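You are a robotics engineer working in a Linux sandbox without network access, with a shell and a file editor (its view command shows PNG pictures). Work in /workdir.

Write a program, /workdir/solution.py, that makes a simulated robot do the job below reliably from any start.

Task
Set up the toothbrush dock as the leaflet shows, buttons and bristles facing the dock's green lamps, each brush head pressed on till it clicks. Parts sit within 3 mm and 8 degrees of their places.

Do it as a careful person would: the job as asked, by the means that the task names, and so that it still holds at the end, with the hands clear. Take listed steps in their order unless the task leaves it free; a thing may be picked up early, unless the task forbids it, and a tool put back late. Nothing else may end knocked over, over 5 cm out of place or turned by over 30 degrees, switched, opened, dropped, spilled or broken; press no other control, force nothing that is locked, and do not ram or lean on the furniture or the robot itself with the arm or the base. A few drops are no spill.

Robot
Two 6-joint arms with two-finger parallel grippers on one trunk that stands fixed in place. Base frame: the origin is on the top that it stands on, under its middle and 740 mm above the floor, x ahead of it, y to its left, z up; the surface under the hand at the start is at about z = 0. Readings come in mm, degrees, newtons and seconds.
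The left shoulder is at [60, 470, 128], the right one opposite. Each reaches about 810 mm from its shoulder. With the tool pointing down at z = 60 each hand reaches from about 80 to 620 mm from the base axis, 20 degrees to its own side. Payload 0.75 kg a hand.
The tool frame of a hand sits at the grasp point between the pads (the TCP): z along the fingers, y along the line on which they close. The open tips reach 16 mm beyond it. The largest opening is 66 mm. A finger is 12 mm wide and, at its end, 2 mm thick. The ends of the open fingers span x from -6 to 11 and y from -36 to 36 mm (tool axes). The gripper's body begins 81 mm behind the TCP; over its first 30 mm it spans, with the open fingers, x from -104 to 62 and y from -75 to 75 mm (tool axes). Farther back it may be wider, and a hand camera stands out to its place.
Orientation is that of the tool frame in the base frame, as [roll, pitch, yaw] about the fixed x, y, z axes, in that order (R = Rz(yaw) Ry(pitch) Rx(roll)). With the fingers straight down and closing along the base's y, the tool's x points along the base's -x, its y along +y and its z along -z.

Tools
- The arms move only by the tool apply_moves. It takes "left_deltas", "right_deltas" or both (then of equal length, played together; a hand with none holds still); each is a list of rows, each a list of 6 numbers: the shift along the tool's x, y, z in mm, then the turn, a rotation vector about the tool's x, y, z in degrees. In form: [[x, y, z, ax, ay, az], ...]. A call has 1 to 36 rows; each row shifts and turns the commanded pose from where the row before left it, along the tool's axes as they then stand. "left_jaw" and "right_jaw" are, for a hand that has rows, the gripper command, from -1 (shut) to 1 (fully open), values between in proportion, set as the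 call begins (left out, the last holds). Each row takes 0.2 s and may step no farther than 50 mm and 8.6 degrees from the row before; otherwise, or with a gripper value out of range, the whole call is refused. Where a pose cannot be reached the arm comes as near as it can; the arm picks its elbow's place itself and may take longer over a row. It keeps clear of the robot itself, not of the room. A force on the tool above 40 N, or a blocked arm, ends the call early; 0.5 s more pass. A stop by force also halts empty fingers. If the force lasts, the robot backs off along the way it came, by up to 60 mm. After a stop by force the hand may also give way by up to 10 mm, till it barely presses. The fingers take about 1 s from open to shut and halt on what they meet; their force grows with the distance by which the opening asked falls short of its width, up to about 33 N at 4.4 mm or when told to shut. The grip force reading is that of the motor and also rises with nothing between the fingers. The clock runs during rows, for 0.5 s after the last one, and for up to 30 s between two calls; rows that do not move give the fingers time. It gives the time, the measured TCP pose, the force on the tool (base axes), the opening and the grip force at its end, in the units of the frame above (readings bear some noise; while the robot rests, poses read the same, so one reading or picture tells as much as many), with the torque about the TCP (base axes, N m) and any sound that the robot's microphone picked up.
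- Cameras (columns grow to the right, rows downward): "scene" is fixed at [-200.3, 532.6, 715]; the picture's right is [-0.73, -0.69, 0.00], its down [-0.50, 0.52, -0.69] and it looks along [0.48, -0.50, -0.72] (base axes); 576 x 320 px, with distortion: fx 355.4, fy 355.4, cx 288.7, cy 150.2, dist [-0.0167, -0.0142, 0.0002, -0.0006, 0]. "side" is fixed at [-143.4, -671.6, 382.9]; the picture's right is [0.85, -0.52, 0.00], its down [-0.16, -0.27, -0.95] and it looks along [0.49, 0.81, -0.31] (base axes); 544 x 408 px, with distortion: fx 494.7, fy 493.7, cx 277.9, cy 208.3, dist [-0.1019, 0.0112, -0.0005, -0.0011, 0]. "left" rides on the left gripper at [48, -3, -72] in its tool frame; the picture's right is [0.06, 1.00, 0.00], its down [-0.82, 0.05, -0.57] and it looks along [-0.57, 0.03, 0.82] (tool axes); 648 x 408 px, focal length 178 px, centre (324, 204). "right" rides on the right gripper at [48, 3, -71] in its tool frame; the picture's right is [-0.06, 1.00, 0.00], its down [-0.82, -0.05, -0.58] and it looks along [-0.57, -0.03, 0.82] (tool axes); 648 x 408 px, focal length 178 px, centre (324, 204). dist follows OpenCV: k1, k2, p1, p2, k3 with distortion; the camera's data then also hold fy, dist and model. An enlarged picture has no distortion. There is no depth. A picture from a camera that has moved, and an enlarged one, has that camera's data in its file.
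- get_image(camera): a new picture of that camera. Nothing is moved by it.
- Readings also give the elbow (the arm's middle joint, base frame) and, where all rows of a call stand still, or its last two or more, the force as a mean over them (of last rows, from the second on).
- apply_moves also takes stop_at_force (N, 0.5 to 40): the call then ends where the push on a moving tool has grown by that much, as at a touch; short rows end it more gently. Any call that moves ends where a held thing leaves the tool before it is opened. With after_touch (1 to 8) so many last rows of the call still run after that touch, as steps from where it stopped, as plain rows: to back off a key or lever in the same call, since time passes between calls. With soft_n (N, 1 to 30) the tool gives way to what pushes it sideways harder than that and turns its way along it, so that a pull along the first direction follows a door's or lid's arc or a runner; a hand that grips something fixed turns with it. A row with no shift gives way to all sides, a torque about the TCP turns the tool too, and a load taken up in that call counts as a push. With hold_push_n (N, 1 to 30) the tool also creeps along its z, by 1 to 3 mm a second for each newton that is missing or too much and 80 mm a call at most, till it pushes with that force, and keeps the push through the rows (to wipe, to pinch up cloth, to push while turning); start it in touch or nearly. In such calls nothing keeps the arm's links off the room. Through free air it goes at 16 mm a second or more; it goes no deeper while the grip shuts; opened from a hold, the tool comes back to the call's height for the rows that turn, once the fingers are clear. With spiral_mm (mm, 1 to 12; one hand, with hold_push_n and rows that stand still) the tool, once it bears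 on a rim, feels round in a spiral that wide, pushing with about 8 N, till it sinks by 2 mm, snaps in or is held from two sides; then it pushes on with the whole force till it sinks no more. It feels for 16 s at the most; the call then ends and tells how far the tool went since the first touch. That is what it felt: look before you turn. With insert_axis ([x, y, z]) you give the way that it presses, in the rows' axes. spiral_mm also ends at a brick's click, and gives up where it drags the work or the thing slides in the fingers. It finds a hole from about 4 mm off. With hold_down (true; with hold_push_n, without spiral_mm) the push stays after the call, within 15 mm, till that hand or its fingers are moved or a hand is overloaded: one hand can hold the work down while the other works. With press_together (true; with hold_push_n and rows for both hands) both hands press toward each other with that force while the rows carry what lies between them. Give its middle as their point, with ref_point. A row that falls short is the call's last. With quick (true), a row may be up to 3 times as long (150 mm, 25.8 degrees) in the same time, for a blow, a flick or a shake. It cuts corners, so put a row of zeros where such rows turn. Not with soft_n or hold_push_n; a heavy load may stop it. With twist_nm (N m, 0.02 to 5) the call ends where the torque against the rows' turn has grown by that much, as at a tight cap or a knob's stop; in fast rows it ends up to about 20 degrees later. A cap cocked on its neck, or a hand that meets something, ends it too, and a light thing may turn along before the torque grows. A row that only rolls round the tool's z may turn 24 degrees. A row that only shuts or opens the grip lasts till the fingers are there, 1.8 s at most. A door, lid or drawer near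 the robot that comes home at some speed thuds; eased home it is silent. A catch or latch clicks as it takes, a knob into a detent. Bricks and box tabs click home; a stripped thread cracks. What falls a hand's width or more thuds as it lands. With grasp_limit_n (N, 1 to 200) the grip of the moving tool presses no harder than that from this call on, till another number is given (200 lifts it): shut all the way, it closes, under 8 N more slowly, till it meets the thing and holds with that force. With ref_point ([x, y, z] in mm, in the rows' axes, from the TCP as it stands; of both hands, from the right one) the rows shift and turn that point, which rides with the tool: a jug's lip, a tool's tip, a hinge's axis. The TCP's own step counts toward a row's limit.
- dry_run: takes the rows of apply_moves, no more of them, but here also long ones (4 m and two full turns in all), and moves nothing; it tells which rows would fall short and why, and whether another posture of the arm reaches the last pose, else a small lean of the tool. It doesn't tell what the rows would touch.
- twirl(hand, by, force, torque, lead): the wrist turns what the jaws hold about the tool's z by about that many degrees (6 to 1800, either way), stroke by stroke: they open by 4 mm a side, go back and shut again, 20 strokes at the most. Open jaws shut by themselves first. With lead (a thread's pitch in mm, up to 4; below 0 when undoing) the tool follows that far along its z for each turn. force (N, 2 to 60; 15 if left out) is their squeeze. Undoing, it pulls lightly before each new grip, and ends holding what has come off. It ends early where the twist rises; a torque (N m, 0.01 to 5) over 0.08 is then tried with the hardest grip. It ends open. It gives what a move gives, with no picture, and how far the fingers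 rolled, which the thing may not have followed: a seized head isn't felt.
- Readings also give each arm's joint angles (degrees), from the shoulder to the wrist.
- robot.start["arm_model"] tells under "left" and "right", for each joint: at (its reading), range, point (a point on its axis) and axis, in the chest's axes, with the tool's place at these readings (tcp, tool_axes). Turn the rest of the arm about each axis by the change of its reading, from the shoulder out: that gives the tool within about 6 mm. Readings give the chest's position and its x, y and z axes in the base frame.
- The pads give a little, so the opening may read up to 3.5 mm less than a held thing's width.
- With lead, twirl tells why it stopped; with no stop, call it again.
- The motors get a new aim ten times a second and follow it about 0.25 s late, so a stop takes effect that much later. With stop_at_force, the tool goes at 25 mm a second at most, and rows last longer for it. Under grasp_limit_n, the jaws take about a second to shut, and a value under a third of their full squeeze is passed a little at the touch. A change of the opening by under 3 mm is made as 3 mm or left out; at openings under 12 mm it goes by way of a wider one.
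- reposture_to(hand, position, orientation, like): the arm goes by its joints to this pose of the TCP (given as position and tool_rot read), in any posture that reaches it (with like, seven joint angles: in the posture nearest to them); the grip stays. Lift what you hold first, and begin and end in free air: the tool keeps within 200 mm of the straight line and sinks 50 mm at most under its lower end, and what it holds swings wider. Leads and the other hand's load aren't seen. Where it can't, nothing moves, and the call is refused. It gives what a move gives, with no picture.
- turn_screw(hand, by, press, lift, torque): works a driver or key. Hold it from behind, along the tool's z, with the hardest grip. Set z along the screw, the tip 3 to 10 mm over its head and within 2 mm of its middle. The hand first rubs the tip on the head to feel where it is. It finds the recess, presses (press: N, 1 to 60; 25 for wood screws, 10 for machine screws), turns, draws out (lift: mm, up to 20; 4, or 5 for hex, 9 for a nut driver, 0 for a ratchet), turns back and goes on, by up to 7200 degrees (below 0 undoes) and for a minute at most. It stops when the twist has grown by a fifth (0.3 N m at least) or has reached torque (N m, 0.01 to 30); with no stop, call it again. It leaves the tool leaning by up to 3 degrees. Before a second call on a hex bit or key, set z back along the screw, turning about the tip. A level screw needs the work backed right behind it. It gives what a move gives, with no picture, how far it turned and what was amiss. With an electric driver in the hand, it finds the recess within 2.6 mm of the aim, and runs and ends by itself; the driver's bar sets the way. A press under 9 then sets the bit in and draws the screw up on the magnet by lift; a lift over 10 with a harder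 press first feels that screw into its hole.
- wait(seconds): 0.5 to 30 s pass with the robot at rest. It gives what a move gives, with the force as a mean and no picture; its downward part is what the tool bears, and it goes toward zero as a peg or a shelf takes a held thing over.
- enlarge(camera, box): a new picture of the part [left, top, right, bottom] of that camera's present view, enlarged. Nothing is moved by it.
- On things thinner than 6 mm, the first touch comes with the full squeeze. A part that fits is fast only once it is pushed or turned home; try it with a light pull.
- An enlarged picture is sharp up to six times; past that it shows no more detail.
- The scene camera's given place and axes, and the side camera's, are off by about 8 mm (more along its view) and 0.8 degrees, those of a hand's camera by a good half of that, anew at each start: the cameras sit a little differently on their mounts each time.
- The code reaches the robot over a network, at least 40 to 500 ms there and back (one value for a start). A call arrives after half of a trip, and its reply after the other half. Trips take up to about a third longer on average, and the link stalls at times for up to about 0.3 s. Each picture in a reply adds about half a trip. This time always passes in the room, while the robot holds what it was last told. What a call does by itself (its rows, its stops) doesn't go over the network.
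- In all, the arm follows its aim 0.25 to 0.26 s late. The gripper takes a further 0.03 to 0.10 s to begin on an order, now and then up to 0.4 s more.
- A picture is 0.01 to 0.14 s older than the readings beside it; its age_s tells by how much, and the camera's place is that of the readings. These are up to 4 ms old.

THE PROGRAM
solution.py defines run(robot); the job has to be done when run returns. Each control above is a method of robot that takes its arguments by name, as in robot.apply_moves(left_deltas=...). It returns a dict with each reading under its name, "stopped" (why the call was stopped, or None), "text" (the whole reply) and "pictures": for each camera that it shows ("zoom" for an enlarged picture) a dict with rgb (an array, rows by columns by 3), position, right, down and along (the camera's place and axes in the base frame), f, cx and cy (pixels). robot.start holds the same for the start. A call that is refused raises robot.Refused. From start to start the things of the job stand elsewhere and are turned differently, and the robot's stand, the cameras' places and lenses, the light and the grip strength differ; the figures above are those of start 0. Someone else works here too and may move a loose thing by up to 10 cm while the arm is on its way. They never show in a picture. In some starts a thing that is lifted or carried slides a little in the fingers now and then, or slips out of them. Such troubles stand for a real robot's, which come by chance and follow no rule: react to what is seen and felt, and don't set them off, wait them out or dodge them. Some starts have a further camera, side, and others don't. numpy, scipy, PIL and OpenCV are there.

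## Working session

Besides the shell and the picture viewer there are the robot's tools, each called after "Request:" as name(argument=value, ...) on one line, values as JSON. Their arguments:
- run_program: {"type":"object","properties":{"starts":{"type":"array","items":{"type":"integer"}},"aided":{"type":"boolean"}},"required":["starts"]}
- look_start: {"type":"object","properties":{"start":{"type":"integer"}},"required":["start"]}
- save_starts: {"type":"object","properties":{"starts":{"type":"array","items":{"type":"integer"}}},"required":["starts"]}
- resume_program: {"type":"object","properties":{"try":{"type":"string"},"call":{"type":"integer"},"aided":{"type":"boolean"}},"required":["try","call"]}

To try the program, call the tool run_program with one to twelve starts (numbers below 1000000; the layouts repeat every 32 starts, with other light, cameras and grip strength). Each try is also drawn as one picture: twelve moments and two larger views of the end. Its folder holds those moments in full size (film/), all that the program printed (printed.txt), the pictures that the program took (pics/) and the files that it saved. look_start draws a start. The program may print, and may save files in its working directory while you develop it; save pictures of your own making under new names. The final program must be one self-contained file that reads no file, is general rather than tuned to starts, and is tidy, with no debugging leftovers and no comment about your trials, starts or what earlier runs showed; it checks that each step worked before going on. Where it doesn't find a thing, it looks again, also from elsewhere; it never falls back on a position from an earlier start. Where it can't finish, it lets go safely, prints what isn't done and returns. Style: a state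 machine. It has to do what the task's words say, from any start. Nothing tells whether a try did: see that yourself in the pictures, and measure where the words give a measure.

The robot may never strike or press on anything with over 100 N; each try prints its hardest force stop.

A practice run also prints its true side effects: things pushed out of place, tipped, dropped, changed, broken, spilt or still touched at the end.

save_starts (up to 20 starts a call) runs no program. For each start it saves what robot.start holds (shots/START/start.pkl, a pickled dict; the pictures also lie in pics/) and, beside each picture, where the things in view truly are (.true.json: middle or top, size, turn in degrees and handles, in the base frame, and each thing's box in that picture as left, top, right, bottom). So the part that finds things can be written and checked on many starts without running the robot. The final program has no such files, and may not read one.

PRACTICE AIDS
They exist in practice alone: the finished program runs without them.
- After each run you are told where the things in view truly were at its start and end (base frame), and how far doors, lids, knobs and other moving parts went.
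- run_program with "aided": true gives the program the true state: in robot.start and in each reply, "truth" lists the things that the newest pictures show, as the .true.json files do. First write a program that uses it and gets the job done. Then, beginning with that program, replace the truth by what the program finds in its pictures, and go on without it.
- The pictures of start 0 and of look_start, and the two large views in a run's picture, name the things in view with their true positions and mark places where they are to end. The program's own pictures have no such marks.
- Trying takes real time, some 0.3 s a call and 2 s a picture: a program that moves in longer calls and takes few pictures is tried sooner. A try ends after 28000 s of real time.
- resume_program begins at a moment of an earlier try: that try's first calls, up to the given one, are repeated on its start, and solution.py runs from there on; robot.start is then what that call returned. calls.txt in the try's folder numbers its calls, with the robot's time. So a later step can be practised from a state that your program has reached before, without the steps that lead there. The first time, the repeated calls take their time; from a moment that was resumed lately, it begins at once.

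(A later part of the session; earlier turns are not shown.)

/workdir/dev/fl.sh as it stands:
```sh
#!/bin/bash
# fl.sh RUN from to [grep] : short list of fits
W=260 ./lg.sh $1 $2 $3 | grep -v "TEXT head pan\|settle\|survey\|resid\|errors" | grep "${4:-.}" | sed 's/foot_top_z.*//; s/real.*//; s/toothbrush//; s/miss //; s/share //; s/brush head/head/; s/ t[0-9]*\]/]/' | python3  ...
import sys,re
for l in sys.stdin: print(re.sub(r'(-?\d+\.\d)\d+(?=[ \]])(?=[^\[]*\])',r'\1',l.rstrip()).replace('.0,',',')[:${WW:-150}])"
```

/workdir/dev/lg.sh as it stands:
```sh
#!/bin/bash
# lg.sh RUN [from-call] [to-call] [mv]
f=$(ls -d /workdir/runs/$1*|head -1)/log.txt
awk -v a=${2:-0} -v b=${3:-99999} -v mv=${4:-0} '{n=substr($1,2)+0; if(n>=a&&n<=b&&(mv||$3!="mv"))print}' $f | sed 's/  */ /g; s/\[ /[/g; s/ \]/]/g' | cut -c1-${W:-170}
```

View /workdir/runs/039_start79/film.png

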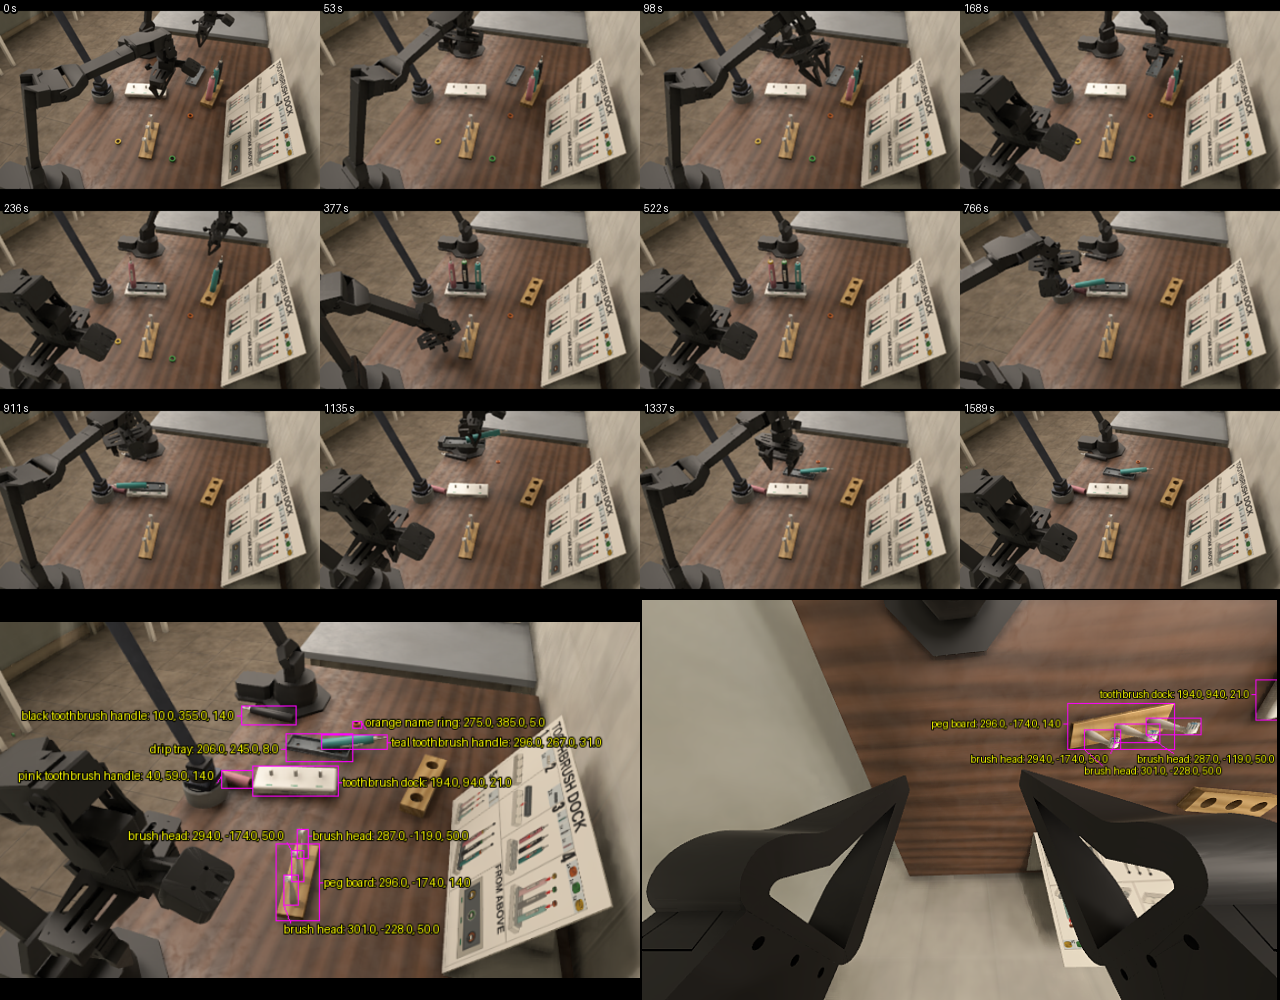

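```bash
cd /workdir/dev && ls && wc -l m*.py && WW=190 ./fl.sh 039_start79 240 360 | head -120
```

```text
bak1
bak2
bak3
bak4
bak5
bak6
bak7
black.pkl
build.py
cmp.py
dbg.py
dev_trace.py
dg.sh
ds.py
e1.py
e2.py
e3.py
e4.py
e5.py
e6.py
e7.py
ed.py
fl.sh
head.txt
heads.pkl
layouts.py
lg.sh
m0_dev.py
m1_kin.py
m2_shape.py
m3_edge.py
m4_parts.py
m5_arm.py
m6_space.py
m7_eyes.py
m8_job.py
mont.py
old_m1.py
old_m8.py
p1.py
p2.py
p3.py
p4.py
p5.py
probe2.py
probe_lib.py
rf.py
sm.sh
t1.py
t10.py
t11.py
t12.py
t13.py
t14.py
t15.py
t16.py
t17.py
t18.py
t19.py
t2.py
t20.py
t21.py
t22.py
t23.py
t24.py
t25.py
t26.py
t27.py
t28.py
t29.py
t3.py
t30.py
t31.py
t32.py
t33.py
t34.py
t35.py
t36.py
t4.py
t40.py
t41.py
t42.py
t43.py
t44.py
t45.py
t46.py
t47.py
t48.py
t49.py
t5.py
t50.py
t51.py
t52.py
t53.py
t54.py
t6.py
t60.py
t61.py
t62.py
t63.py
t64.py
t65.py
t66.py
t67.py
t68.py
t7.py
t8.py
t9.py
v1.py
vf.py
vv.py
x1.py
x2.py
x3.py
x4.py
x4a.py
x5.py
x6.py
     3 m0_dev.py
   187 m1_kin.py
   160 m2_shape.py
   184 m3_edge.py
   214 m4_parts.py
   246 m5_arm.py
   337 m6_space.py
   392 m7_eyes.py
   739 m8_job.py
    15 mont.py
  2477 total
[241] fit 103 yellow ring r 0.82 n 41 0.13 sur 0.1 f 1009 moved [-0.0 0.0 -0.0 -0.0 0. -0.0] true [126, 82, 185.0] -103 tilt=0
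[241] fit 104 yellow ring r 0.77 n 36 0.44 sur 1.5 f 1009 moved [-1.3 1.1 -2.4 -3.8 -4.1 -0.3] true [126, 82, 185.0] -103 tilt=0
[242] fit 105 pink handle r 0.77 n 121 0.41 sur 0.6 f 436 moved [0.2 -0.3 0.1 -0.2 -0.0 -0.1] true [126, 82, 116.0] 14 tilt=0
[242] panel pink handle True 0.46 -3.0 0.46 False
[242] align 0 [0.2 0.3 -0.6 -0.1 0.2 0.0]
[242] STATE INSERT yellow ring
[243] lower 5.6 5.0 [0.7 6.6 0.6]
[244] lower 2.6 2.38 [1.1 6.2 0.5]
[245] lower 0.5 1.91 [1.1 6.1 1.7]
[246] lower -2.5 0.02 [1.3 6.1 1.8]
[246] STATE RELEASE yellow ring
[249] STATE CHECK yellow ring
[250] fit 106 yellow ring r 0.42 n 13 0.15 sur 0.1 f 1059 moved [-0.1 -0.1 -0.0 -0.0 0.0 0.] true [126, 82, 173.0] -104 tilt=0
[250] fit 107 yellow ring r 0.44 n 14 0.27 sur 0.1 f 1059 moved [-0.2 -0.1 -0.0 -0.0 0.1 0.] true [126, 82, 173.0] -104 tilt=0
[251] fit 108 yellow ring r 0.45 n 14 0.17 sur 0.1 f 1059 moved [-0.1 -0.1 -0.0 -0.0 0.0 -0.0] true [126, 82, 173.0] -104 tilt=0
[251] fit 109 yellow ring r 0.59 n 16 0.72 sur 1.4 f 1059 moved [0.2 -0.6 -5.4 0.1 0.9 -0.1] true [126, 82, 173.0] -104 tilt=0
[251] LOST yellow ring
[251] STATE RECOVER yellow ring
[252] STATE SURVEY yellow ring
[269] fit 110 dock l 1.00 n 203 0.16 sur 0.3 f 669 moved [-0.5 0.1 0.4 -0.1 -0.0 0.0] true [186, 90, 21.0] 13 tilt=0
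[271] fit 111 drip tray l 0.40 n 127 0.40 sur 1.9 f 605 moved [-10.9 2.2 -0.4 -0.1 -0.4 0.2] true [186, 95, 32.0] -167 tilt=0
[273] fit 112 drip tray l 0.53 n 165 0.31 sur 0.5 f 672 moved [-1.1 1.7 0.0 -0.3 -0.0 0.1] true [186, 95, 32.0] -167 tilt=0
[276] fit 113 drip tray r 0.54 n 171 0.41 sur 0.6 f 699 moved [-1.8 2.1 0.7 0.2 0.1 -0.0] true [186, 95, 32.0] -167 tilt=0
[276] guesses drip tray []
[276] guesses drip tray [(0.25, array([-105., 529., 0., 0., 0., 90.])), (0.2, array([-105., 487., 0., 0., 0., 138.])), (0.18, array([-126., 459., 0., 0., 0., 66.]))]
[279] fit 114 drip tray l 0.10 n 30 0.44 sur 1.1 f 714 moved [-6.5 0.4 -0.1 0.0 -0.1 0.4] true [186, 95, 32.0] -167 tilt=0
[281] fit 115 drip tray l 0.14 n 44 0.43 sur 3.2 f 898 moved [1.1 20.7 -2.6 -0.0 0.7 0.7] true [186, 95, 32.0] -167 tilt=0
[283] fit 116 drip tray l 0.09 n 28 0.74 sur 2.3 f 822 moved [12.0 9.5 -0.4 -0.1 0.3 -18.7] true [186, 95, 32.0] -167 tilt=0
[285] fit 117 drip tray l 0.06 n 19 0.60 sur 1.6 f 585 moved [5.5 -4.1 5.0 0.1 -0.6 3.4] true [186, 95, 32.0] -167 tilt=0
[287] fit 118 drip tray l 0.07 n 21 0.66 sur 0.9 f 753 moved [23.7 -9.2 1.2 0.1 -0.2 -2.0] true [186, 95, 32.0] -167 tilt=0
[289] fit 119 drip tray l 0.06 n 18 0.53 sur 1.2 f 662 moved [3.8 5.3 2.4 0.0 -0.0 -0.4] true [186, 95, 32.0] -167 tilt=0
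[291] fit 120 black handle l 0.94 n 76 0.46 sur 1.5 f 634 moved [0.0 -3.4 -3.8 -0.4 -0.1 -0.0] true [185, 96, 116.0] 14 tilt=0
[292] fit 121 dock l 0.88 n 99 0.20 sur 0.6 f 492 moved [0.8 0.8 -0.2 0.0 -0.0 0.0] true [186, 90, 21.0] 13 tilt=0
[292] judge black handle [-1.3 -1.9 -2.9 -0.4 -0.0 1.7] True 1.76
[294] fit 122 pink handle l 0.84 n 90 0.52 sur 0.8 f 743 moved [-0.6 -0.2 -1.3 0.5 -0.0 0.0] true [126, 82, 116.0] 14 tilt=0
[295] fit 123 dock l 0.93 n 163 0.21 sur 0.7 f 632 moved [-1.0 0.5 -0.4 0.0 -0.0 -0.0] true [186, 90, 21.0] 13 tilt=0
[295] judge pink handle [0.2 0.2 -0.4 -0.0 -0.0 1.7] True 1.74
[297] fit 124 teal handle l 0.95 n 154 0.26 sur 0.1 f 864 moved [-0.0 0.3 -0.3 0.0 -0.0 0.0] true [243, 109, 116.0] 13 tilt=0
[298] fit 125 dock l 0.99 n 173 0.22 sur 0.4 f 790 moved [-0.0 0.0 -0.2 0.1 0. -0.0] true [186, 90, 21.0] 13 tilt=0
[298] judge teal handle [-0.0 0.3 -0.4 -0.0 -0.1 0.1] True 0.11
[300] fit 126 green ring l 1.00 n 37 0.31 sur 0.3 f 736 moved [0.6 -0.9 -0.5 0.0 0.0 0.0] true [185, 96, 173.0] -94 tilt=0
[301] fit 127 black handle l 0.79 n 53 0.41 sur 1.0 f 684 moved [-1.8 -0.6 -0.2 -0.0 -0.2 -0.0] true [185, 96, 116.0] 14 tilt=0
[301] panel black handle True 0.08 150.0 0.0 False
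[301] judge green ring [1.8 1.4 -0.6 0.2 -0.1 169.7] True 0.0
[303] fit 128 yellow ring l 1.00 n 42 0.32 sur 0.2 f 981 moved [-0.9 0.3 -0.2 -0.0 -0.0 0.0] true [126, 82, 173.0] -104 tilt=0
[304] fit 129 pink handle l 0.88 n 89 0.41 sur 0.4 f 799 moved [-0.5 0.2 -0.2 -0.0 0.0 -0.0] true [126, 82, 116.0] 14 tilt=0
[304] panel pink handle True 0.01 -141.0 0.0 False
[304] judge yellow ring [-0.6 0.0 -0.4 0.0 -0.1 -10.] True 0.0
[320] fit 130 drip tray l 0.88 n 148 0.57 sur 3.7 f 476 moved [-9.5 -0.4 10.7 0.1 -0.3 -0.0] true [186, 95, 32.0] -167 tilt=0
[320] STATE CHOOSE yellow ring
[320] PLAN drip tray left cost 44.8 lean 52 q [-45. 34. 90. -39. 90. 131.] spot None
[320] STATE PICK drip tray
[323] fit 131 drip tray l 0.78 n 100 0.71 sur 1.9 f 406 moved [0.1 5.2 -0.8 0.0 0.2 0.2] true [186, 95, 32.0] -167 tilt=0
[327] fit 132 drip tray l 0.09 n 12 0.41 sur 1.8 f 629 moved [-1.6 0.6 -0.8 0.0 -0.1 -0.7] true [186, 95, 32.0] -167 tilt=0
[327] fit 133 drip tray l 0.62 n 44 0.42 sur 3.5 f 629 moved [2.7 -0.4 3.8 -0.7 2.3 -0.7] true [186, 95, 32.0] -167 tilt=0
[328] fit 134 drip tray l 0.33 n 26 0.53 sur 3.0 f 629 moved [-4.4 -17.6 0.4 -0.2 -0.2 0.3] true [186, 95, 32.0] -167 tilt=0
[328] fit 135 drip tray l 0.75 n 30 0.36 sur 2.8 f 629 moved [4.9 -18.3 3.8 0.0 2.0 2.7] true [186, 95, 32.0] -167 tilt=0
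[328] LOST drip tray
[328] STATE RECOVER drip tray
[329] STATE SURVEY drip tray
[345] fit 136 drip tray l 0.74 n 127 0.37 sur 1.7 f 797 moved [2.1 -7.4 3.6 0.2 -0.4 -0.2] true [186, 95, 32.0] -167 tilt=0
[346] fit 137 dock l 1.00 n 95 0.11 sur 0.5 f 764 moved [0.0 -0.7 0.2 -0.0 0.0 0.0] true [186, 90, 21.0] 13 tilt=0
[346] judge drip tray [6.2 5.0 13.0 -0.5 -0.9 -179.9] False 0.0
[346] STATE CHOOSE drip tray
[346] PLAN drip tray left cost 47.5 lean 47 q [-43. 34. 88. -35. 90. -49.] spot None
[346] STATE PICK drip tray
[348] fit 138 drip tray l 0.77 n 66 0.21 sur 2.2 f 387 moved [5.4 3.0 2.3 -0.3 -0.1 0.1] true [186, 95, 32.0] -167 tilt=0
[354] fit 139 drip tray l 0.61 n 51 0.39 sur 0.9 f 309 moved [-0.7 -0.4 -0.3 -0.0 -0.1 0.1] true [186, 95, 32.0] -167 tilt=0
[354] fit 140 drip tray l 0.93 n 78 0.48 sur 4.2 f 309 moved [0.7 1.2 -8.3 0.2 -0.6 0.0] true [186, 95, 32.0] -167 tilt=0
[354] grasp off [7.0 1.3 -7.3 -0.4 -0.5 -0.3]
[356] fit 141 drip tray l 0.94 n 80 0.48 sur 1.7 f 308 moved [0.0 0.2 -1.5 0.0 0.0 0.0] true [186, 95, 32.0] -167 tilt=0
[356] grasp off [1.2 0.7 -0.9 -0.3 0.3 -0.2]
[357] grip 55.0 56.0
[358] TEXT heard: thud, thud
[359] fit 142 drip tray l 0.34 n 29 0.30 sur 1.3 f 299 moved [1.2 -0.0 -0.0 -0.0 0.2 0.0] true [185, 95, 63.0] -167 tilt=21
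[359] fit 143 drip tray l 0.99 n 68 0.27 sur 2.3 f 299 moved [-10.2 0.1 -32.1 0.3 22.1 0.0] true [185, 95, 63.0] -167 tilt=21
[359] STATE CARRY drip tray
[359] INTERRUPTED the part can't be placed as it is held
[359] STATE RECOVER drip tray
[360] TEXT heard: thud, thud, thud
[360] STATE PUT_ASIDE drip tray
[360] STATE LET_GO drip tray
```

```bash
cd /workdir/dev && cat m8_job.py
```

```text
from m7_eyes import *  # BUILD-DROP
from contextlib import suppress  # BUILD-TOP
from enum import Enum  # BUILD-TOP
from itertools import permutations  # BUILD-TOP
# ---------------------------------------------------------------- the job, as a state machine

State = Enum("State", "RAISE_HANDS SURVEY CHOOSE FIND_FRONT PICK CARRY SET_DOWN ALIGN INSERT PRESS TURN RELEASE CHECK RECOVER PUT_ASIDE VERIFY LET_GO PARK DONE")

# places to look at the table from, for the left hand: x, y, z, heading, tilt; a list for each attempt
LOOKOUTS = (((290, 230, 320, 180, 0), (225, 270, 305, 180, 26), (330, 240, 320, 180, -14)),
            ((200, 160, 290, 150, 16), (330, 400, 320, 90, -15), (330, 140, 310, -150, -15)),
            ((180, 330, 310, -120, 10), (260, 110, 300, 100, 0), (350, 330, 320, 180, -12)))
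PARKING = (250, 470, 300, 180, 0)
ENTRY = {"tray": POST_TOP - DOCK_TOP, "handle": POST_TOP - DOCK_TOP - TRAY_FLOOR, "ring": COLLAR_TOP - SHOULDER_TOP, "head": SHAFT_TOP - COLLAR_TOP}
AIM_WITHIN = {"tray": 0.6, "handle": 0.8, "ring": 0.9, "head": 0.6}
CARRY_RISE, CLEAR_HEIGHT = 60.0, 310.0
SEATED_WITHIN = {"tray": (5.0, 2.5), "handle": (6.0, 4.0), "ring": (5.0, 8.0), "head": (8.0, 8.0)}   # height and lean; a part that is caught stands well above
SHAFT_GRIP = 21.0   # height over its seat from which a head may grip the shaft
MOST_FORCE = 32.0
AWKWARD = 10.0   # cost of a grasp at a seat beyond which another order of the steps is sought
HANDLE_TOP = box_corners((36, 36, 70), (0, 0, 140))
MOST_FAILURES, MOST_MISHAPS, MOST_SEARCHES = 8, 40, 3


class Lost(Exception):
    """A thing isn't where it was last seen."""


class Step:
    """A part and its seat on the thing beneath it."""

    def __init__(self, part, base, offset, needs):
        self.part, self.base, self.offset, self.needs = part, base, pose(offset), needs
        self.focus = HANDLE_TOP if base.kind == "handle" else None
        self.seated = self.done = self.clicked = self.front_sought = False
        self.twist = 0.0   # by which a seated handle and its head are turned off the lamps
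        self.failures, self.full_presses, self.barred = 0, 0, []

    @property
    def seat(self):
        return self.base.T @ self.offset

    @property
    def ready(self):
        return self.base.T is not None and all(need.done for need in self.needs)

    @property
    def on_base(self):
        off = (inv(self.seat) @ self.part.T)[:3, 3] if self.base.T is not None else np.full(3, np.inf)
        return np.linalg.norm(off[:2]) < 8 and -14 < off[2] < ENTRY[self.part.kind] + 4

    def judge(self):
        """Decides from the poses of part and base, as one camera has just seen them, whether the step is done."""
        part, base, off = self.part, self.base, inv(self.seat) @ self.part.T
        height, lean = SEATED_WITHIN[part.kind]
        self.clicked = self.clicked and self.on_base
        pressed = part.kind != "head" or self.clicked or self.full_presses > 1 and off[2, 3] < 2.5
        self.done = self.seated = self.on_base and off[2, 3] < height and lean_of(off) < lean and pressed
        part.rests_on = base if self.on_base else None
        part.level = base.level + self.offset[2, 3] if self.seated and base.level is not None else None
        base.riders.pop(part, None)
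        if self.seated:
            part.put(self.seat @ upright(0, 0, 0, yaw_of(off)))
        if self.seated and base.kind == "handle":
            base.riders[part] = inv(base.T) @ part.T
        if self.seated and part.kind == "handle":
            turns = [yaw_of(off @ offset) for piece, offset in part.pieces if piece.kind != "ring"]
            self.twist = (min(turns) + max(turns)) / 2
            self.done = part.faced and (np.abs(turns).max() < min(3.5 + self.failures, 7.0) or abs(self.twist) < 2)
            for beneath in self.needs:
                beneath.done |= beneath.part.T is not None and beneath.on_base
        trace("judge", self.part.name, six(off), self.done, self.twist)  # DEV


class Job:
    def __init__(self, robot):
        self.robot = robot
        self.arms = [Arm(robot, side) for side in ("left", "right")]
        self.dock, self.leaflet, tray = make_dock(), make_leaflet(), make_tray()
        block, board = make_holders()
        layers = [[Step(tray, self.dock, (0, POST_Y, DOCK_TOP), [])], [], [], []]
        for number, k in enumerate((1, 0, 2)):
            handle, ring, head = make_handle(BRUSHES[k][0]), make_ring(BRUSHES[k][1]), make_head(number + 1)
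            handle.holder, head.holder = block, board
            layers[1].append(Step(handle, self.dock, ((k - 1) * POST_PITCH, POST_Y, DOCK_TOP + TRAY_FLOOR), layers[0]))
            layers[2].append(Step(ring, handle, (0, 0, SHOULDER_TOP), layers[1][-1:]))
            layers[3].append(Step(head, handle, (0, 0, COLLAR_TOP), layers[2][-1:]))
        self.steps = sum(layers, [])
        self.things = [make_pole(), self.dock, self.leaflet, board, block] + [step.part for step in self.steps]
        self.eyes = Eyes(robot, self.arms, self.things)
        self.step, self.plan, self.goal_turn = None, None, EYE
        self.errands = []   # steps whose parts are first to be put aside
        self.searching, self.parked, self.leaflet_guess = True, set(), None
        self.mishaps = self.reviews = self.carries = 0

    def run(self, state=State.RAISE_HANDS):
        while state is not State.DONE:
            trace_state(self, state)  # DEV
            try:
                state = getattr(self, state.name.lower())()
            except Lost as lost:
                trace("LOST", lost.args[0].name)  # DEV
                self.forget(lost.args[0])
                state = self.after_mishap(state)
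            except Exception as trouble:
                trace_trouble(trouble)  # DEV
                state = self.after_mishap(state)
        left = [step.part.name for step in self.steps if not step.done]
        print("Not in place: " + ", ".join(left) if left else "The dock is set up.")

    def after_mishap(self, state):
        self.mishaps += 1
        if self.step:
            self.step.failures += 1
        if state in (State.LET_GO, State.PARK):
            return State.PARK if state is State.LET_GO else State.DONE
        return State.RECOVER if self.mishaps < MOST_MISHAPS else State.LET_GO

    # ------------------------------------------------------------ moving about

    def other(self, arm):
        return self.arms[1 - self.arms.index(arm)]

    def placed(self, but=None):
        """The things with their poses; one that is lost still counts as being where it was."""
        poses = [(thing, thing.was if thing.T is None else thing.T) for thing in self.things if thing is not but and not thing.rides]
        poses += [(self.leaflet, self.leaflet_guess)] if self.leaflet.T is None else []
        return [(thing, T) for thing, T in poses if T is not None]

    def space(self, arm):
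        """The arm's room; while things are being sought, it keeps above all that they might fill."""
        placed, floor = self.placed(but=arm.load), 0.0
        if self.searching and not arm.load:
            floor = max([thing.top + 25 for thing in self.things if thing.T is None and thing is not self.leaflet], default=0.0)
            if self.leaflet.T is None:
                placed += [(self.leaflet, upright(520, y, 0, -90)) for y in (-200, 200)]
        return Space(arm, self.other(arm), placed, floor)

    def lookout(self, arm, place):
        x, y, z, heading, tilt = place
        side = np.sign(SHOULDER[arm.side][1])
        return arm.joints_for(pose((x, side * y, z), tool_down(side * heading, tilt)))

    def go(self, arm, q, opening=None):
        """Travels to these joint angles, with the other arm parked."""
        if joint_room(q) < -0.4:
            raise Interrupted("the place is out of reach")
        self.make_room(arm)
        self.travel(arm, q, opening)

    def make_room(self, arm):
        other = self.other(arm)
        if other not in self.parked:
            self.travel(other, self.lookout(other, PARKING))
            self.parked.add(other)

    def travel(self, arm, q, opening=None):
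        route = self.space(arm).route(arm.goal, q, max(arm.opening, opening or 0), load_balls(arm))
        if route is None:
            raise Interrupted("there is no free way")
        self.parked.discard(arm)
        arm.travel(route, 24.0 if arm.load else 36.0, opening=opening)

    @staticmethod
    def rise(arm, height, pace=15.0, **options):
        """Goes straight up or down, as far as the arm reaches."""
        path = arm.joints_for(shifted(arm.tool_at(arm.goal), np.outer(np.linspace(0, height, 2 + int(abs(height) / pace))[1:], UP)))
        path[:, 0] = np.clip(path[:, 0], Q_LOW[0], Q_HIGH[0])
        path = path[np.cumprod(joint_room(path) > min(joint_room(arm.goal), 0) - 0.3) > 0]
        if abs(height) > 1 and len(path):
            arm.travel(path, 1.1 * pace, **options)

    # ------------------------------------------------------------ finding things

    def sought(self, patience):
        """The things that aren't found, but for those that so many searches have missed."""
        return [thing for thing in self.things if thing.T is None and thing.misses < patience]

    def cargo(self, thing):
        """All that stands on a thing."""
        return [piece for other in self.things if other.rests_on is thing for piece in [other] + self.cargo(other)]

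    def forget(self, thing):
        """Marks a thing as not found, with all that it stood on or under, since they may have moved together."""
        while thing.rests_on:
            thing = thing.rests_on
        lost = [piece for piece in [thing] + self.cargo(thing) if piece.T is not None]
        for piece in lost:
            piece.was, piece.T = piece.T, None
            piece.mark = piece.last_view = piece.level = None
            piece.sighted = False
            if not any(rider.kind == "head" for rider in piece.riders):
                piece.riders = {}
        for step in self.steps:
            if step.part in lost and not step.part.rides:
                step.done = step.seated = step.front_sought = False

    def note_drop(self, arm):
        """Marks the part that left the fingers as not found; over its seat, it may have fallen into place."""
        part, arm.load, on_base = arm.load, None, self.step.on_base
        pieces = [part] + self.cargo(part)
        self.forget(part)
        for piece in pieces:
            piece.fell_at, piece.was = piece.was[:3, 3], None
        if on_base:
            part.was = self.step.seat @ self.goal_turn @ pose(SHAFT_GRIP * UP * (part.kind == "head"))

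    def look_around(self, attempt):
        views = []
        for arm in self.arms:
            for place in LOOKOUTS[attempt] if not arm.load else ():
                q = self.lookout(arm, place)
                if joint_room(q) > 0 and self.space(arm).gaps(q[None], FULL_OPENING).min() > 8:
                    self.go(arm, q, FULL_OPENING)
                    views.append(self.eyes.picture(arm))
        return views

    def evidence(self, thing, views):
        for pic in views:
            pic.camera = pic.arm.camera_at(pic.q)
        cargo = self.cargo(thing) + [other for other in self.things if other.holder is thing and other.T is None]
        return Evidence(views, thing, [other for other in self.eyes.known(but=thing) if other is not thing.holder], cargo)

    def visit(self, arm, thing, T, facing=None, unlike=()):
        """Takes the arm's camera to where it sees a thing well; False if there is no such place."""
        self.make_room(arm)
        for q in self.eyes.viewpoints(self.space(arm), thing, T, facing, unlike)[:4]:
            with suppress(Interrupted):
                self.travel(arm, q, FULL_OPENING)
                return True
        return False

    def arms_near(self, T):
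        """The arms with empty hands, the nearer first."""
        return sorted((arm for arm in self.arms if not arm.load), key=lambda arm: np.linalg.norm(T[:3, 3] - SHOULDER[arm.side]))

    def inspect(self, thing, T, arms):
        """Looks closely at where a thing is guessed to be; if its outline fits, it is found, and the arm is returned."""
        propped = thing.fell_at is not None and thing.rests_on is None and (lean_of(T) > 1 or T[2, 3] > 1)
        cov = loose_spread(T, 9, 4) if thing.kind == "leaflet" else loose_spread(T, 4, 4, *((4, 4) if propped or lies(T) else (0.5, 0.4)))
        postures = {arm: [] for arm in arms}
        for arm in 2 * arms[:1] + 2 * arms[1:]:
            if sum(map(len, postures.values())) < (3 if thing.rests_on else 2) and self.visit(arm, thing, T, unlike=postures[arm]):
                postures[arm].append(arm.q)
                fit, pic = self.eyes.identify(arm, thing, T, cov)
                if fit:
                    thing.put(fit.T)
                    thing.last_view = arm, pic.q
                    if thing.kind in ("dock", "holder"):
                        thing.mark, thing.level = self.eyes.calibration.add(arm, pic.q, fit), 0.0
                        self.update_marks()
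                    return arm
        return None

    def update_marks(self):
        for thing in self.things:
            if thing.mark is not None:
                thing.T = self.eyes.calibration.marks[thing.mark]

    def calibrate(self, arm):
        """Views the dock from new postures till the arm's errors are known; False if the dock is no longer there."""
        postures, misses = [seen[1] for seen in self.eyes.calibration.sightings if seen[0] is arm], 0
        while misses < 3 and sum(seen[0] is arm for seen in self.eyes.calibration.sightings) < 4:
            fit = None
            if self.visit(arm, self.dock, self.dock.T, unlike=postures):
                postures.append(arm.q)
                fit, pic = self.eyes.identify(arm, self.dock, self.dock.T, loose_spread(self.dock.T, 0.5, 0.2), self.dock.mark)
            if fit and abs(wrap(yaw_of(fit.T) - yaw_of(self.dock.T))) < 25:
                self.eyes.calibration.add(arm, pic.q, fit, self.dock.mark)
                self.update_marks()
            else:
                misses += 1
        return misses < 3

    def guess_leaflet(self, views):
        """Notes where the leaflet roughly stands, a little too near rather than too far, to keep clear of it till it is found."""
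        for _, T in guesses(self.evidence(self.leaflet, views))[:1]:
            self.leaflet_guess = shifted(T, (-15, 0, 0))

    def find_dock_first(self, views):
        """Finds the dock before the arms are calibrated, when each picture has to stand by itself."""
        found = [(score, T, pic.arm) for pic in views for score, T in guesses(self.evidence(self.dock, [pic]))]
        for score, T, arm in sorted(found, key=lambda guess: -guess[0])[:5]:
            if self.inspect(self.dock, T, [arm]):
                if not (self.calibrate(arm) and self.calibrate(self.other(arm))):
                    self.forget(self.dock)
                return
< truncated lines 288-441 >
...art: other.seat for other in before}
            planner = Planner(self.arms, list(placed.items()), step.part, step.seat)
            return min(planner.seat_costs(arm, grasps_of(step.part, EYE)).min() for arm in self.arms)

        if len(steps) == 1 or steps[0].part.kind == "ring":
            return steps[0]
        return min(permutations(steps), key=lambda order: max(AWKWARD, *(seat_cost(step, order[:k]) for k, step in enumerate(order))))[0]

    def errands_to_free(self, step):
        """For a part that is hemmed in: the steps of the fewest seated handles or loose heads in its way, and its own; each part goes aside."""
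        tall = [other for other in self.steps if other is not step and other.part.T is not None and other.part.kind == ("handle" if other.done else "head")]
        tall.sort(key=lambda other: np.linalg.norm(other.part.T[:2, 3] - carry(step.part.T, step.part.middle)[:2]))
        for count in range(1, min(len(tall), 3) + 1):
            gone = [other.part for other in tall[:count]]
            rest = [(thing, T) for thing, T in self.placed(but=step.part) if thing not in gone]
            if Planner(self.arms, rest, step.part, None).best(aside=True):
                return tall[:count] + [step]
        return []

    def find_front(self):
        """Looks at a handle from one side after the other till its panel shows."""
        step, handle = self.step, self.step.part
        step.front_sought = True
        (near, far), from_front = self.arms_near(handle.T), set()
        for arm, turn in ((near, 0), (near, 110), (near, -110), (far, 40), (far, 180), (near, 180)):
            if handle.sighted or handle.faced and arm in from_front:
                continue
            if handle.faced:
                from_front.add(arm)
            if self.visit(arm, handle, handle.T, spin(2, 0 if handle.faced else turn) @ -handle.T[:3, 1]):
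                self.remeasure(arm, handle, loose_spread(handle.T, 2.5, 3, 0.5, 0.6))
                if handle.faced and step.on_base:
                    self.judge(step, arm)
        return State.CHOOSE

    def see_part(self, cov, most_turn):
        """Measures the part that is to be picked, and tells by how much it is spun; the grasp follows only a slight spin."""
        part, before = self.step.part, self.step.part.T
        self.remeasure(self.plan.arm, part, cov)
        turn = yaw_of(inv(before) @ part.T)
        if lies(part.T) or abs(turn) > most_turn and part.kind != "tray":
            self.plan.tool = upright(0, 0, 0, -turn) @ self.plan.tool
        return abs(turn)

    def pick(self):
        part, plan, arm = self.step.part, self.plan, self.plan.arm
        stays = self.step.on_base and not self.errands and (part.kind == "head" or self.step.seated and part.faced and abs(self.step.twist) < 25)
        self.step.barred.append((arm, plan.tool))
        self.go(arm, arm.joints_for(shifted(part.T @ plan.tool, RISE_OVER[part.kind] * UP)), plan.opening)
        turn = self.see_part(loose_spread(part.T, 2.5, 3, 0.5, 0.6), 20)
        cost = hand_cost(Space(arm, None, self.placed()), (part.T @ plan.tool)[None], np.array([plan.opening]), 20.0)[0]
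        if not np.isfinite(cost) or turn > 20 and not lies(part.T):
            raise Interrupted("the grasp no longer fits")
        arm.slide(*shifted(part.T @ plan.tool, np.outer((RISE_OVER[part.kind] - 8, 10), UP)))
        arm.correct(0.6)
        for _ in range(3):
            arm.settle(part.T @ plan.tool, 0.9)
            self.see_part(loose_spread(part.T, 1.0, 1.5, 0.5, 0.4), 6)
            off = six(inv(part.T @ plan.tool) @ arm.tool)
            trace("grasp off", off)  # DEV
            miss = np.abs(off[:3] / (1.5, 1.0, 2.0)).max()
            if miss < 1:
                break
        if miss > 2.2:
            raise Interrupted("the fingers do not get round the part")
        if stays:
            self.eyes.measure(arm, self.step.base, loose_spread(self.step.base.T, 1.0, 0.7), self.step.focus)
        arm.set_opening(0.0)
        trace("grip", arm.opening, plan.width)  # DEV
        if not max(plan.width - 5, 0.3) < arm.opening < plan.width + 2.5:
            raise Interrupted("the fingers did not close on the part")
        in_hand = inv(arm.tool) @ part.T
        in_hand[1, 3] -= carry(in_hand, carry(plan.tool, PAD))[1]
        arm.load, arm.in_hand, arm.held_width = part, in_hand, arm.opening
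        part.rests_on = part.mark = part.level = None
        self.goal_turn, self.carries = EYE, 0
        if stays:
            plan.spot = None
            return State.PRESS if part.kind == "head" else State.TURN
        self.step.done = self.step.seated = False
        self.rise(arm, CARRY_RISE, 10.0)
        self.see_load(arm)
        self.step.barred.pop()
        part.holder = None
        if not part.faced and plan.spot is None and self.step.failures < MOST_FAILURES // 2:
            self.step.failures += 2
            return State.PUT_ASIDE
        return State.CARRY

    def goal(self):
        """Where the part in the hand is to go."""
        return (self.step.seat if self.plan.spot is None else self.plan.spot) @ self.goal_turn

    def upward(self):
        return self.step.seat[:3, 2] if self.plan.spot is None else UP

    def aim(self, height):
        """The tool's pose with the part so high over its goal."""
        return shifted(self.goal(), height * self.upward()) @ inv(self.plan.arm.in_hand)

    def height(self):
        """How high the part is over its goal."""
        return (self.step.part.T - self.goal())[:3, 3] @ self.upward()

    def stuck_on(self):
        """Whether the part in the hand is a head so far down its shaft that it would lift the handle."""
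        step = self.step
        return step.part.kind == "head" and self.plan.spot is None and step.base.T is not None and self.height() < SHAFT_GRIP

    def carry(self):
        arm, part = self.plan.arm, self.step.part
        self.goal_turn, turns = EYE, likenesses_of(part)
        self.carries += 1
        tools = self.goal() @ turns @ inv(arm.in_hand)
        space = Space(arm, None, self.placed(but=part) + [(part, self.goal())])
        cost = hand_cost(space, tools, np.full(len(tools), self.plan.opening), CARRY_RISE)
        cost += np.linalg.norm((arm.joints_for(tools) - arm.goal) * JOINT_COST, axis=1) / 150
        if not np.isfinite(cost).any():
            self.carries += 3
            raise Interrupted("the part can't be placed as it is held")
        self.goal_turn = turns[cost.argmin()]
        self.go(arm, arm.joints_for(self.aim(CARRY_RISE)))
        return State.ALIGN if self.plan.spot is None else State.SET_DOWN

    def put_aside(self):
        """Finds a spot on the table for a part that can't go to its seat as it is held."""
        self.step.barred.append((self.plan.arm, self.plan.tool))
        self.plan.spot = self.planner().spot_for(self.plan.arm, self.plan.opening)
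        return State.LET_GO if self.plan.spot is None else State.CARRY

    def set_down(self):
        arm = self.plan.arm
        self.eyes.measure_load(arm)
        arm.slide(self.aim(16.0))
        arm.correct(0.6)
        arm.settle(self.aim(6.0), 1.0)
        if not self.lower(1.0, -1.0, -3.0, -5.0, -7.0, -9.0):
            raise Interrupted("the part did not meet the table")
        return State.RELEASE

    def lower(self, *heights):
        """Lowers the part through these heights over its goal till something bears it, and tells whether something does."""
        arm = self.plan.arm
        for height in heights:
            arm.slide(self.aim(height), pace=4.0)
            trace("lower", height, self.height(), arm.force)  # DEV
            if arm.force[2] > TOUCH or height <= -3 and self.height() > height + 2:
                return True
        return False

    def see_base(self, arm, least):
        """Measures the base, if at least so many points of its outline are in sight."""
        base, focus = self.step.base, self.step.focus
        if self.eyes.shows(arm, arm.q, base, focus) >= least:
            self.remeasure(arm, base, loose_spread(base.T, 1.0, 0.7, 0.5, 0.4), focus)

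    def peek(self, arm):
        """Moves aside, and tips the hand, as far as it takes for the camera to see the base past the part in the hand."""
        space, hover, views = self.space(arm), self.aim(CARRY_RISE), []
        asides = np.vstack([[0, 0, 0], around(25, [0], 8), around(50, [0], 8)]) @ self.goal()[:3, :3].T
        for tip, spread in ((0, 1), (14, 1), (0, 2), (28, 1)):
            postures = arm.joints_for(shifted(hover @ step_of((0, 0, 0, 0, tip, 0)), spread * asides + tip * UP))
            for q, aside in zip(postures, spread * np.linalg.norm(asides, axis=1)):
                if joint_room(q) > 0.5 and space.gaps(q[None], arm.opening, load_balls(arm)).min() > 10:
                    shown = self.eyes.shows(arm, q, self.step.base, self.step.focus)
                    views.append((min(shown, 120) - 0.6 * aside - tip - 100 * (shown < 45), aside + tip, q))
            if any(worth > 10 for worth, _, _ in views):
                break
        worth, way, q = max(views, key=lambda view: view[0], default=(0, 0, None))
        trace("peek", worth, way)  # DEV
        if way:
            self.travel(arm, q)
        return way > 0

    def align(self):
        arm, step = self.plan.arm, self.step
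        height, within = ENTRY[step.part.kind] + 4.0, AIM_WITHIN[step.part.kind]
        aside = self.peek(arm)
        if self.see_load(arm) and self.carries < 3:
            return State.CARRY
        self.see_base(arm, 35)
        if aside:
            self.travel(arm, arm.joints_for(self.aim(CARRY_RISE)))
        arm.slide(self.aim(CARRY_RISE), self.aim(height + 10))
        arm.correct(0.6)
        for attempt in range(4):
            arm.settle(self.aim(height), within, arm.in_hand[:3, 3])
            if self.see_load(arm) and self.carries < 3:
                return State.CARRY
            self.see_base(arm, 90)
            off = six(inv(self.goal() @ pose(height * UP)) @ step.part.T)
            trace("align", attempt, off)  # DEV
            if np.linalg.norm(off[:2]) < within + 0.15 * attempt and abs(off[2]) < 3 and np.abs(off[3:]).max() < 1 + 0.3 * attempt:
                break
        return State.INSERT

    def insert(self):
        kind = self.step.part.kind
        self.lower(ENTRY[kind] - 3.5, ENTRY[kind] - 6.5)
        if self.height() > ENTRY[kind] - 2.7:
            raise Interrupted("the part does not go on")
        if kind == "head":
            return State.PRESS
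        self.lower(0.5, -2.5)
        if self.height() > SEATED_WITHIN[kind][0]:
            raise Interrupted("the part does not go down")
        return State.RELEASE

    def press(self):
        """Pushes the head down its shaft, with no more force than keeps it going, till it clicks."""
        arm, seat, force = self.plan.arm, self.goal(), 0.0
        arm.heard_click = False
        while not arm.heard_click and force < MOST_FORCE and carry(inv(seat) @ arm.tool, PAD)[2] > 6.5:
            before = self.height()
            arm.push(self.aim(before - 2.5), -force * seat[:3, 2], seat[:3, 3])
            trace("press", force, six(inv(self.goal()) @ arm.load.T), arm.force, arm.heard_click, carry(inv(seat) @ arm.tool, PAD)[2], arm.opening)  # DEV
            arm.correct(0.5, arm.joints_for(self.aim(self.height())))
            if self.height() > before - 1.5 and not arm.heard_click:
                force += 2.5
                if force in (7.5, 15.0):
                    self.eyes.measure_load(arm)
        self.step.full_presses += force >= MOST_FORCE
        return State.RELEASE

    def turn(self):
        """Twists a handle on its post till the brush faces the lamps."""
        arm = self.plan.arm
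        arm.slide(turned_about(arm.tool_at(arm.goal), self.step.part.T[:3, 3], spin(2, -self.step.twist)), pace=5.0)
        return State.RELEASE

    def release(self):
        arm, step = self.plan.arm, self.step
        arm.relax()
        step.clicked |= arm.heard_click and self.stuck_on()
        height = 0.0 if step.clicked else max(self.height(), 0.0)
        step.part.put(shifted(self.goal(), height * self.upward()) @ upright(0, 0, 0, yaw_of(inv(self.goal()) @ step.part.T)))
        step.part.rests_on = step.base if self.plan.spot is None else None
        step.part.level = None if step.part.rests_on or lies(step.part.T) else 0.0
        step.part.last_view, step.part.sighted, step.front_sought = (arm, arm.q), False, False
        arm.load, arm.heard_click, self.errands = None, False, self.errands[1:]
        arm.set_opening(self.plan.opening)
        self.rise(arm, RISE_OVER[step.part.kind], 12.0)
        return State.CHECK

    def check(self):
        arm, step = self.plan.arm, self.step
        self.remeasure(arm, step.part, loose_spread(step.part.T, 1.5, 3.0, 1.5, 1.2))
        if self.plan.spot is None:
            self.judge(step, arm)
        if step.seated and step.part.kind == "handle" and not step.part.sighted:
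            step.front_sought = True
            self.review(step)
        step.failures += 0 if step.done else 1 if self.plan.spot is None else 0.5
        return State.CHOOSE

    def recover(self):
        """Gets the hands clear after a mishap, and goes on from what is left."""
        for arm in self.arms:
            if arm in self.parked:
                continue
            if arm.dropped:
                self.note_drop(arm)
            if arm.load and self.stuck_on() and self.step.on_base:
                return State.RELEASE
            if not arm.load and self.plan and arm is self.plan.arm and arm.opening < self.plan.opening - 3:
                arm.set_opening(self.plan.opening)
            self.rise(arm, np.clip(CLEAR_HEIGHT - arm.tool[2, 3], 0, CARRY_RISE if arm.load else 90.0), 12.0)
        return State.SURVEY if self.sought(1) else self.going_on()

    def verify(self):
        """Looks the finished dock over, and opens again any step that no longer holds."""
        self.reviews += 1
        done = [step for step in self.steps if step.done]
        if not done or self.reviews > 3:
            return State.PARK
        for step in done:
            if step.base is self.dock:
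                self.review(step)
        return State.PARK if all(step.done for step in done) else State.CHOOSE

    def let_go(self):
        """Lowers a part that can't be put anywhere else till it touches, and opens the fingers."""
        for arm in self.arms:
            if arm.load:
                with suppress(Interrupted):
                    self.rise(arm, -arm.load.T[2, 3], 8.0, stop_at_force=8)
                self.note_drop(arm)
                arm.set_opening(self.plan.opening)
                self.rise(arm, 90.0)
        return State.SURVEY if self.mishaps < MOST_MISHAPS else State.PARK

    def park(self):
        for arm in self.arms:
            self.make_room(arm)
        return State.DONE


def run(robot):
    Job(robot).run()
```

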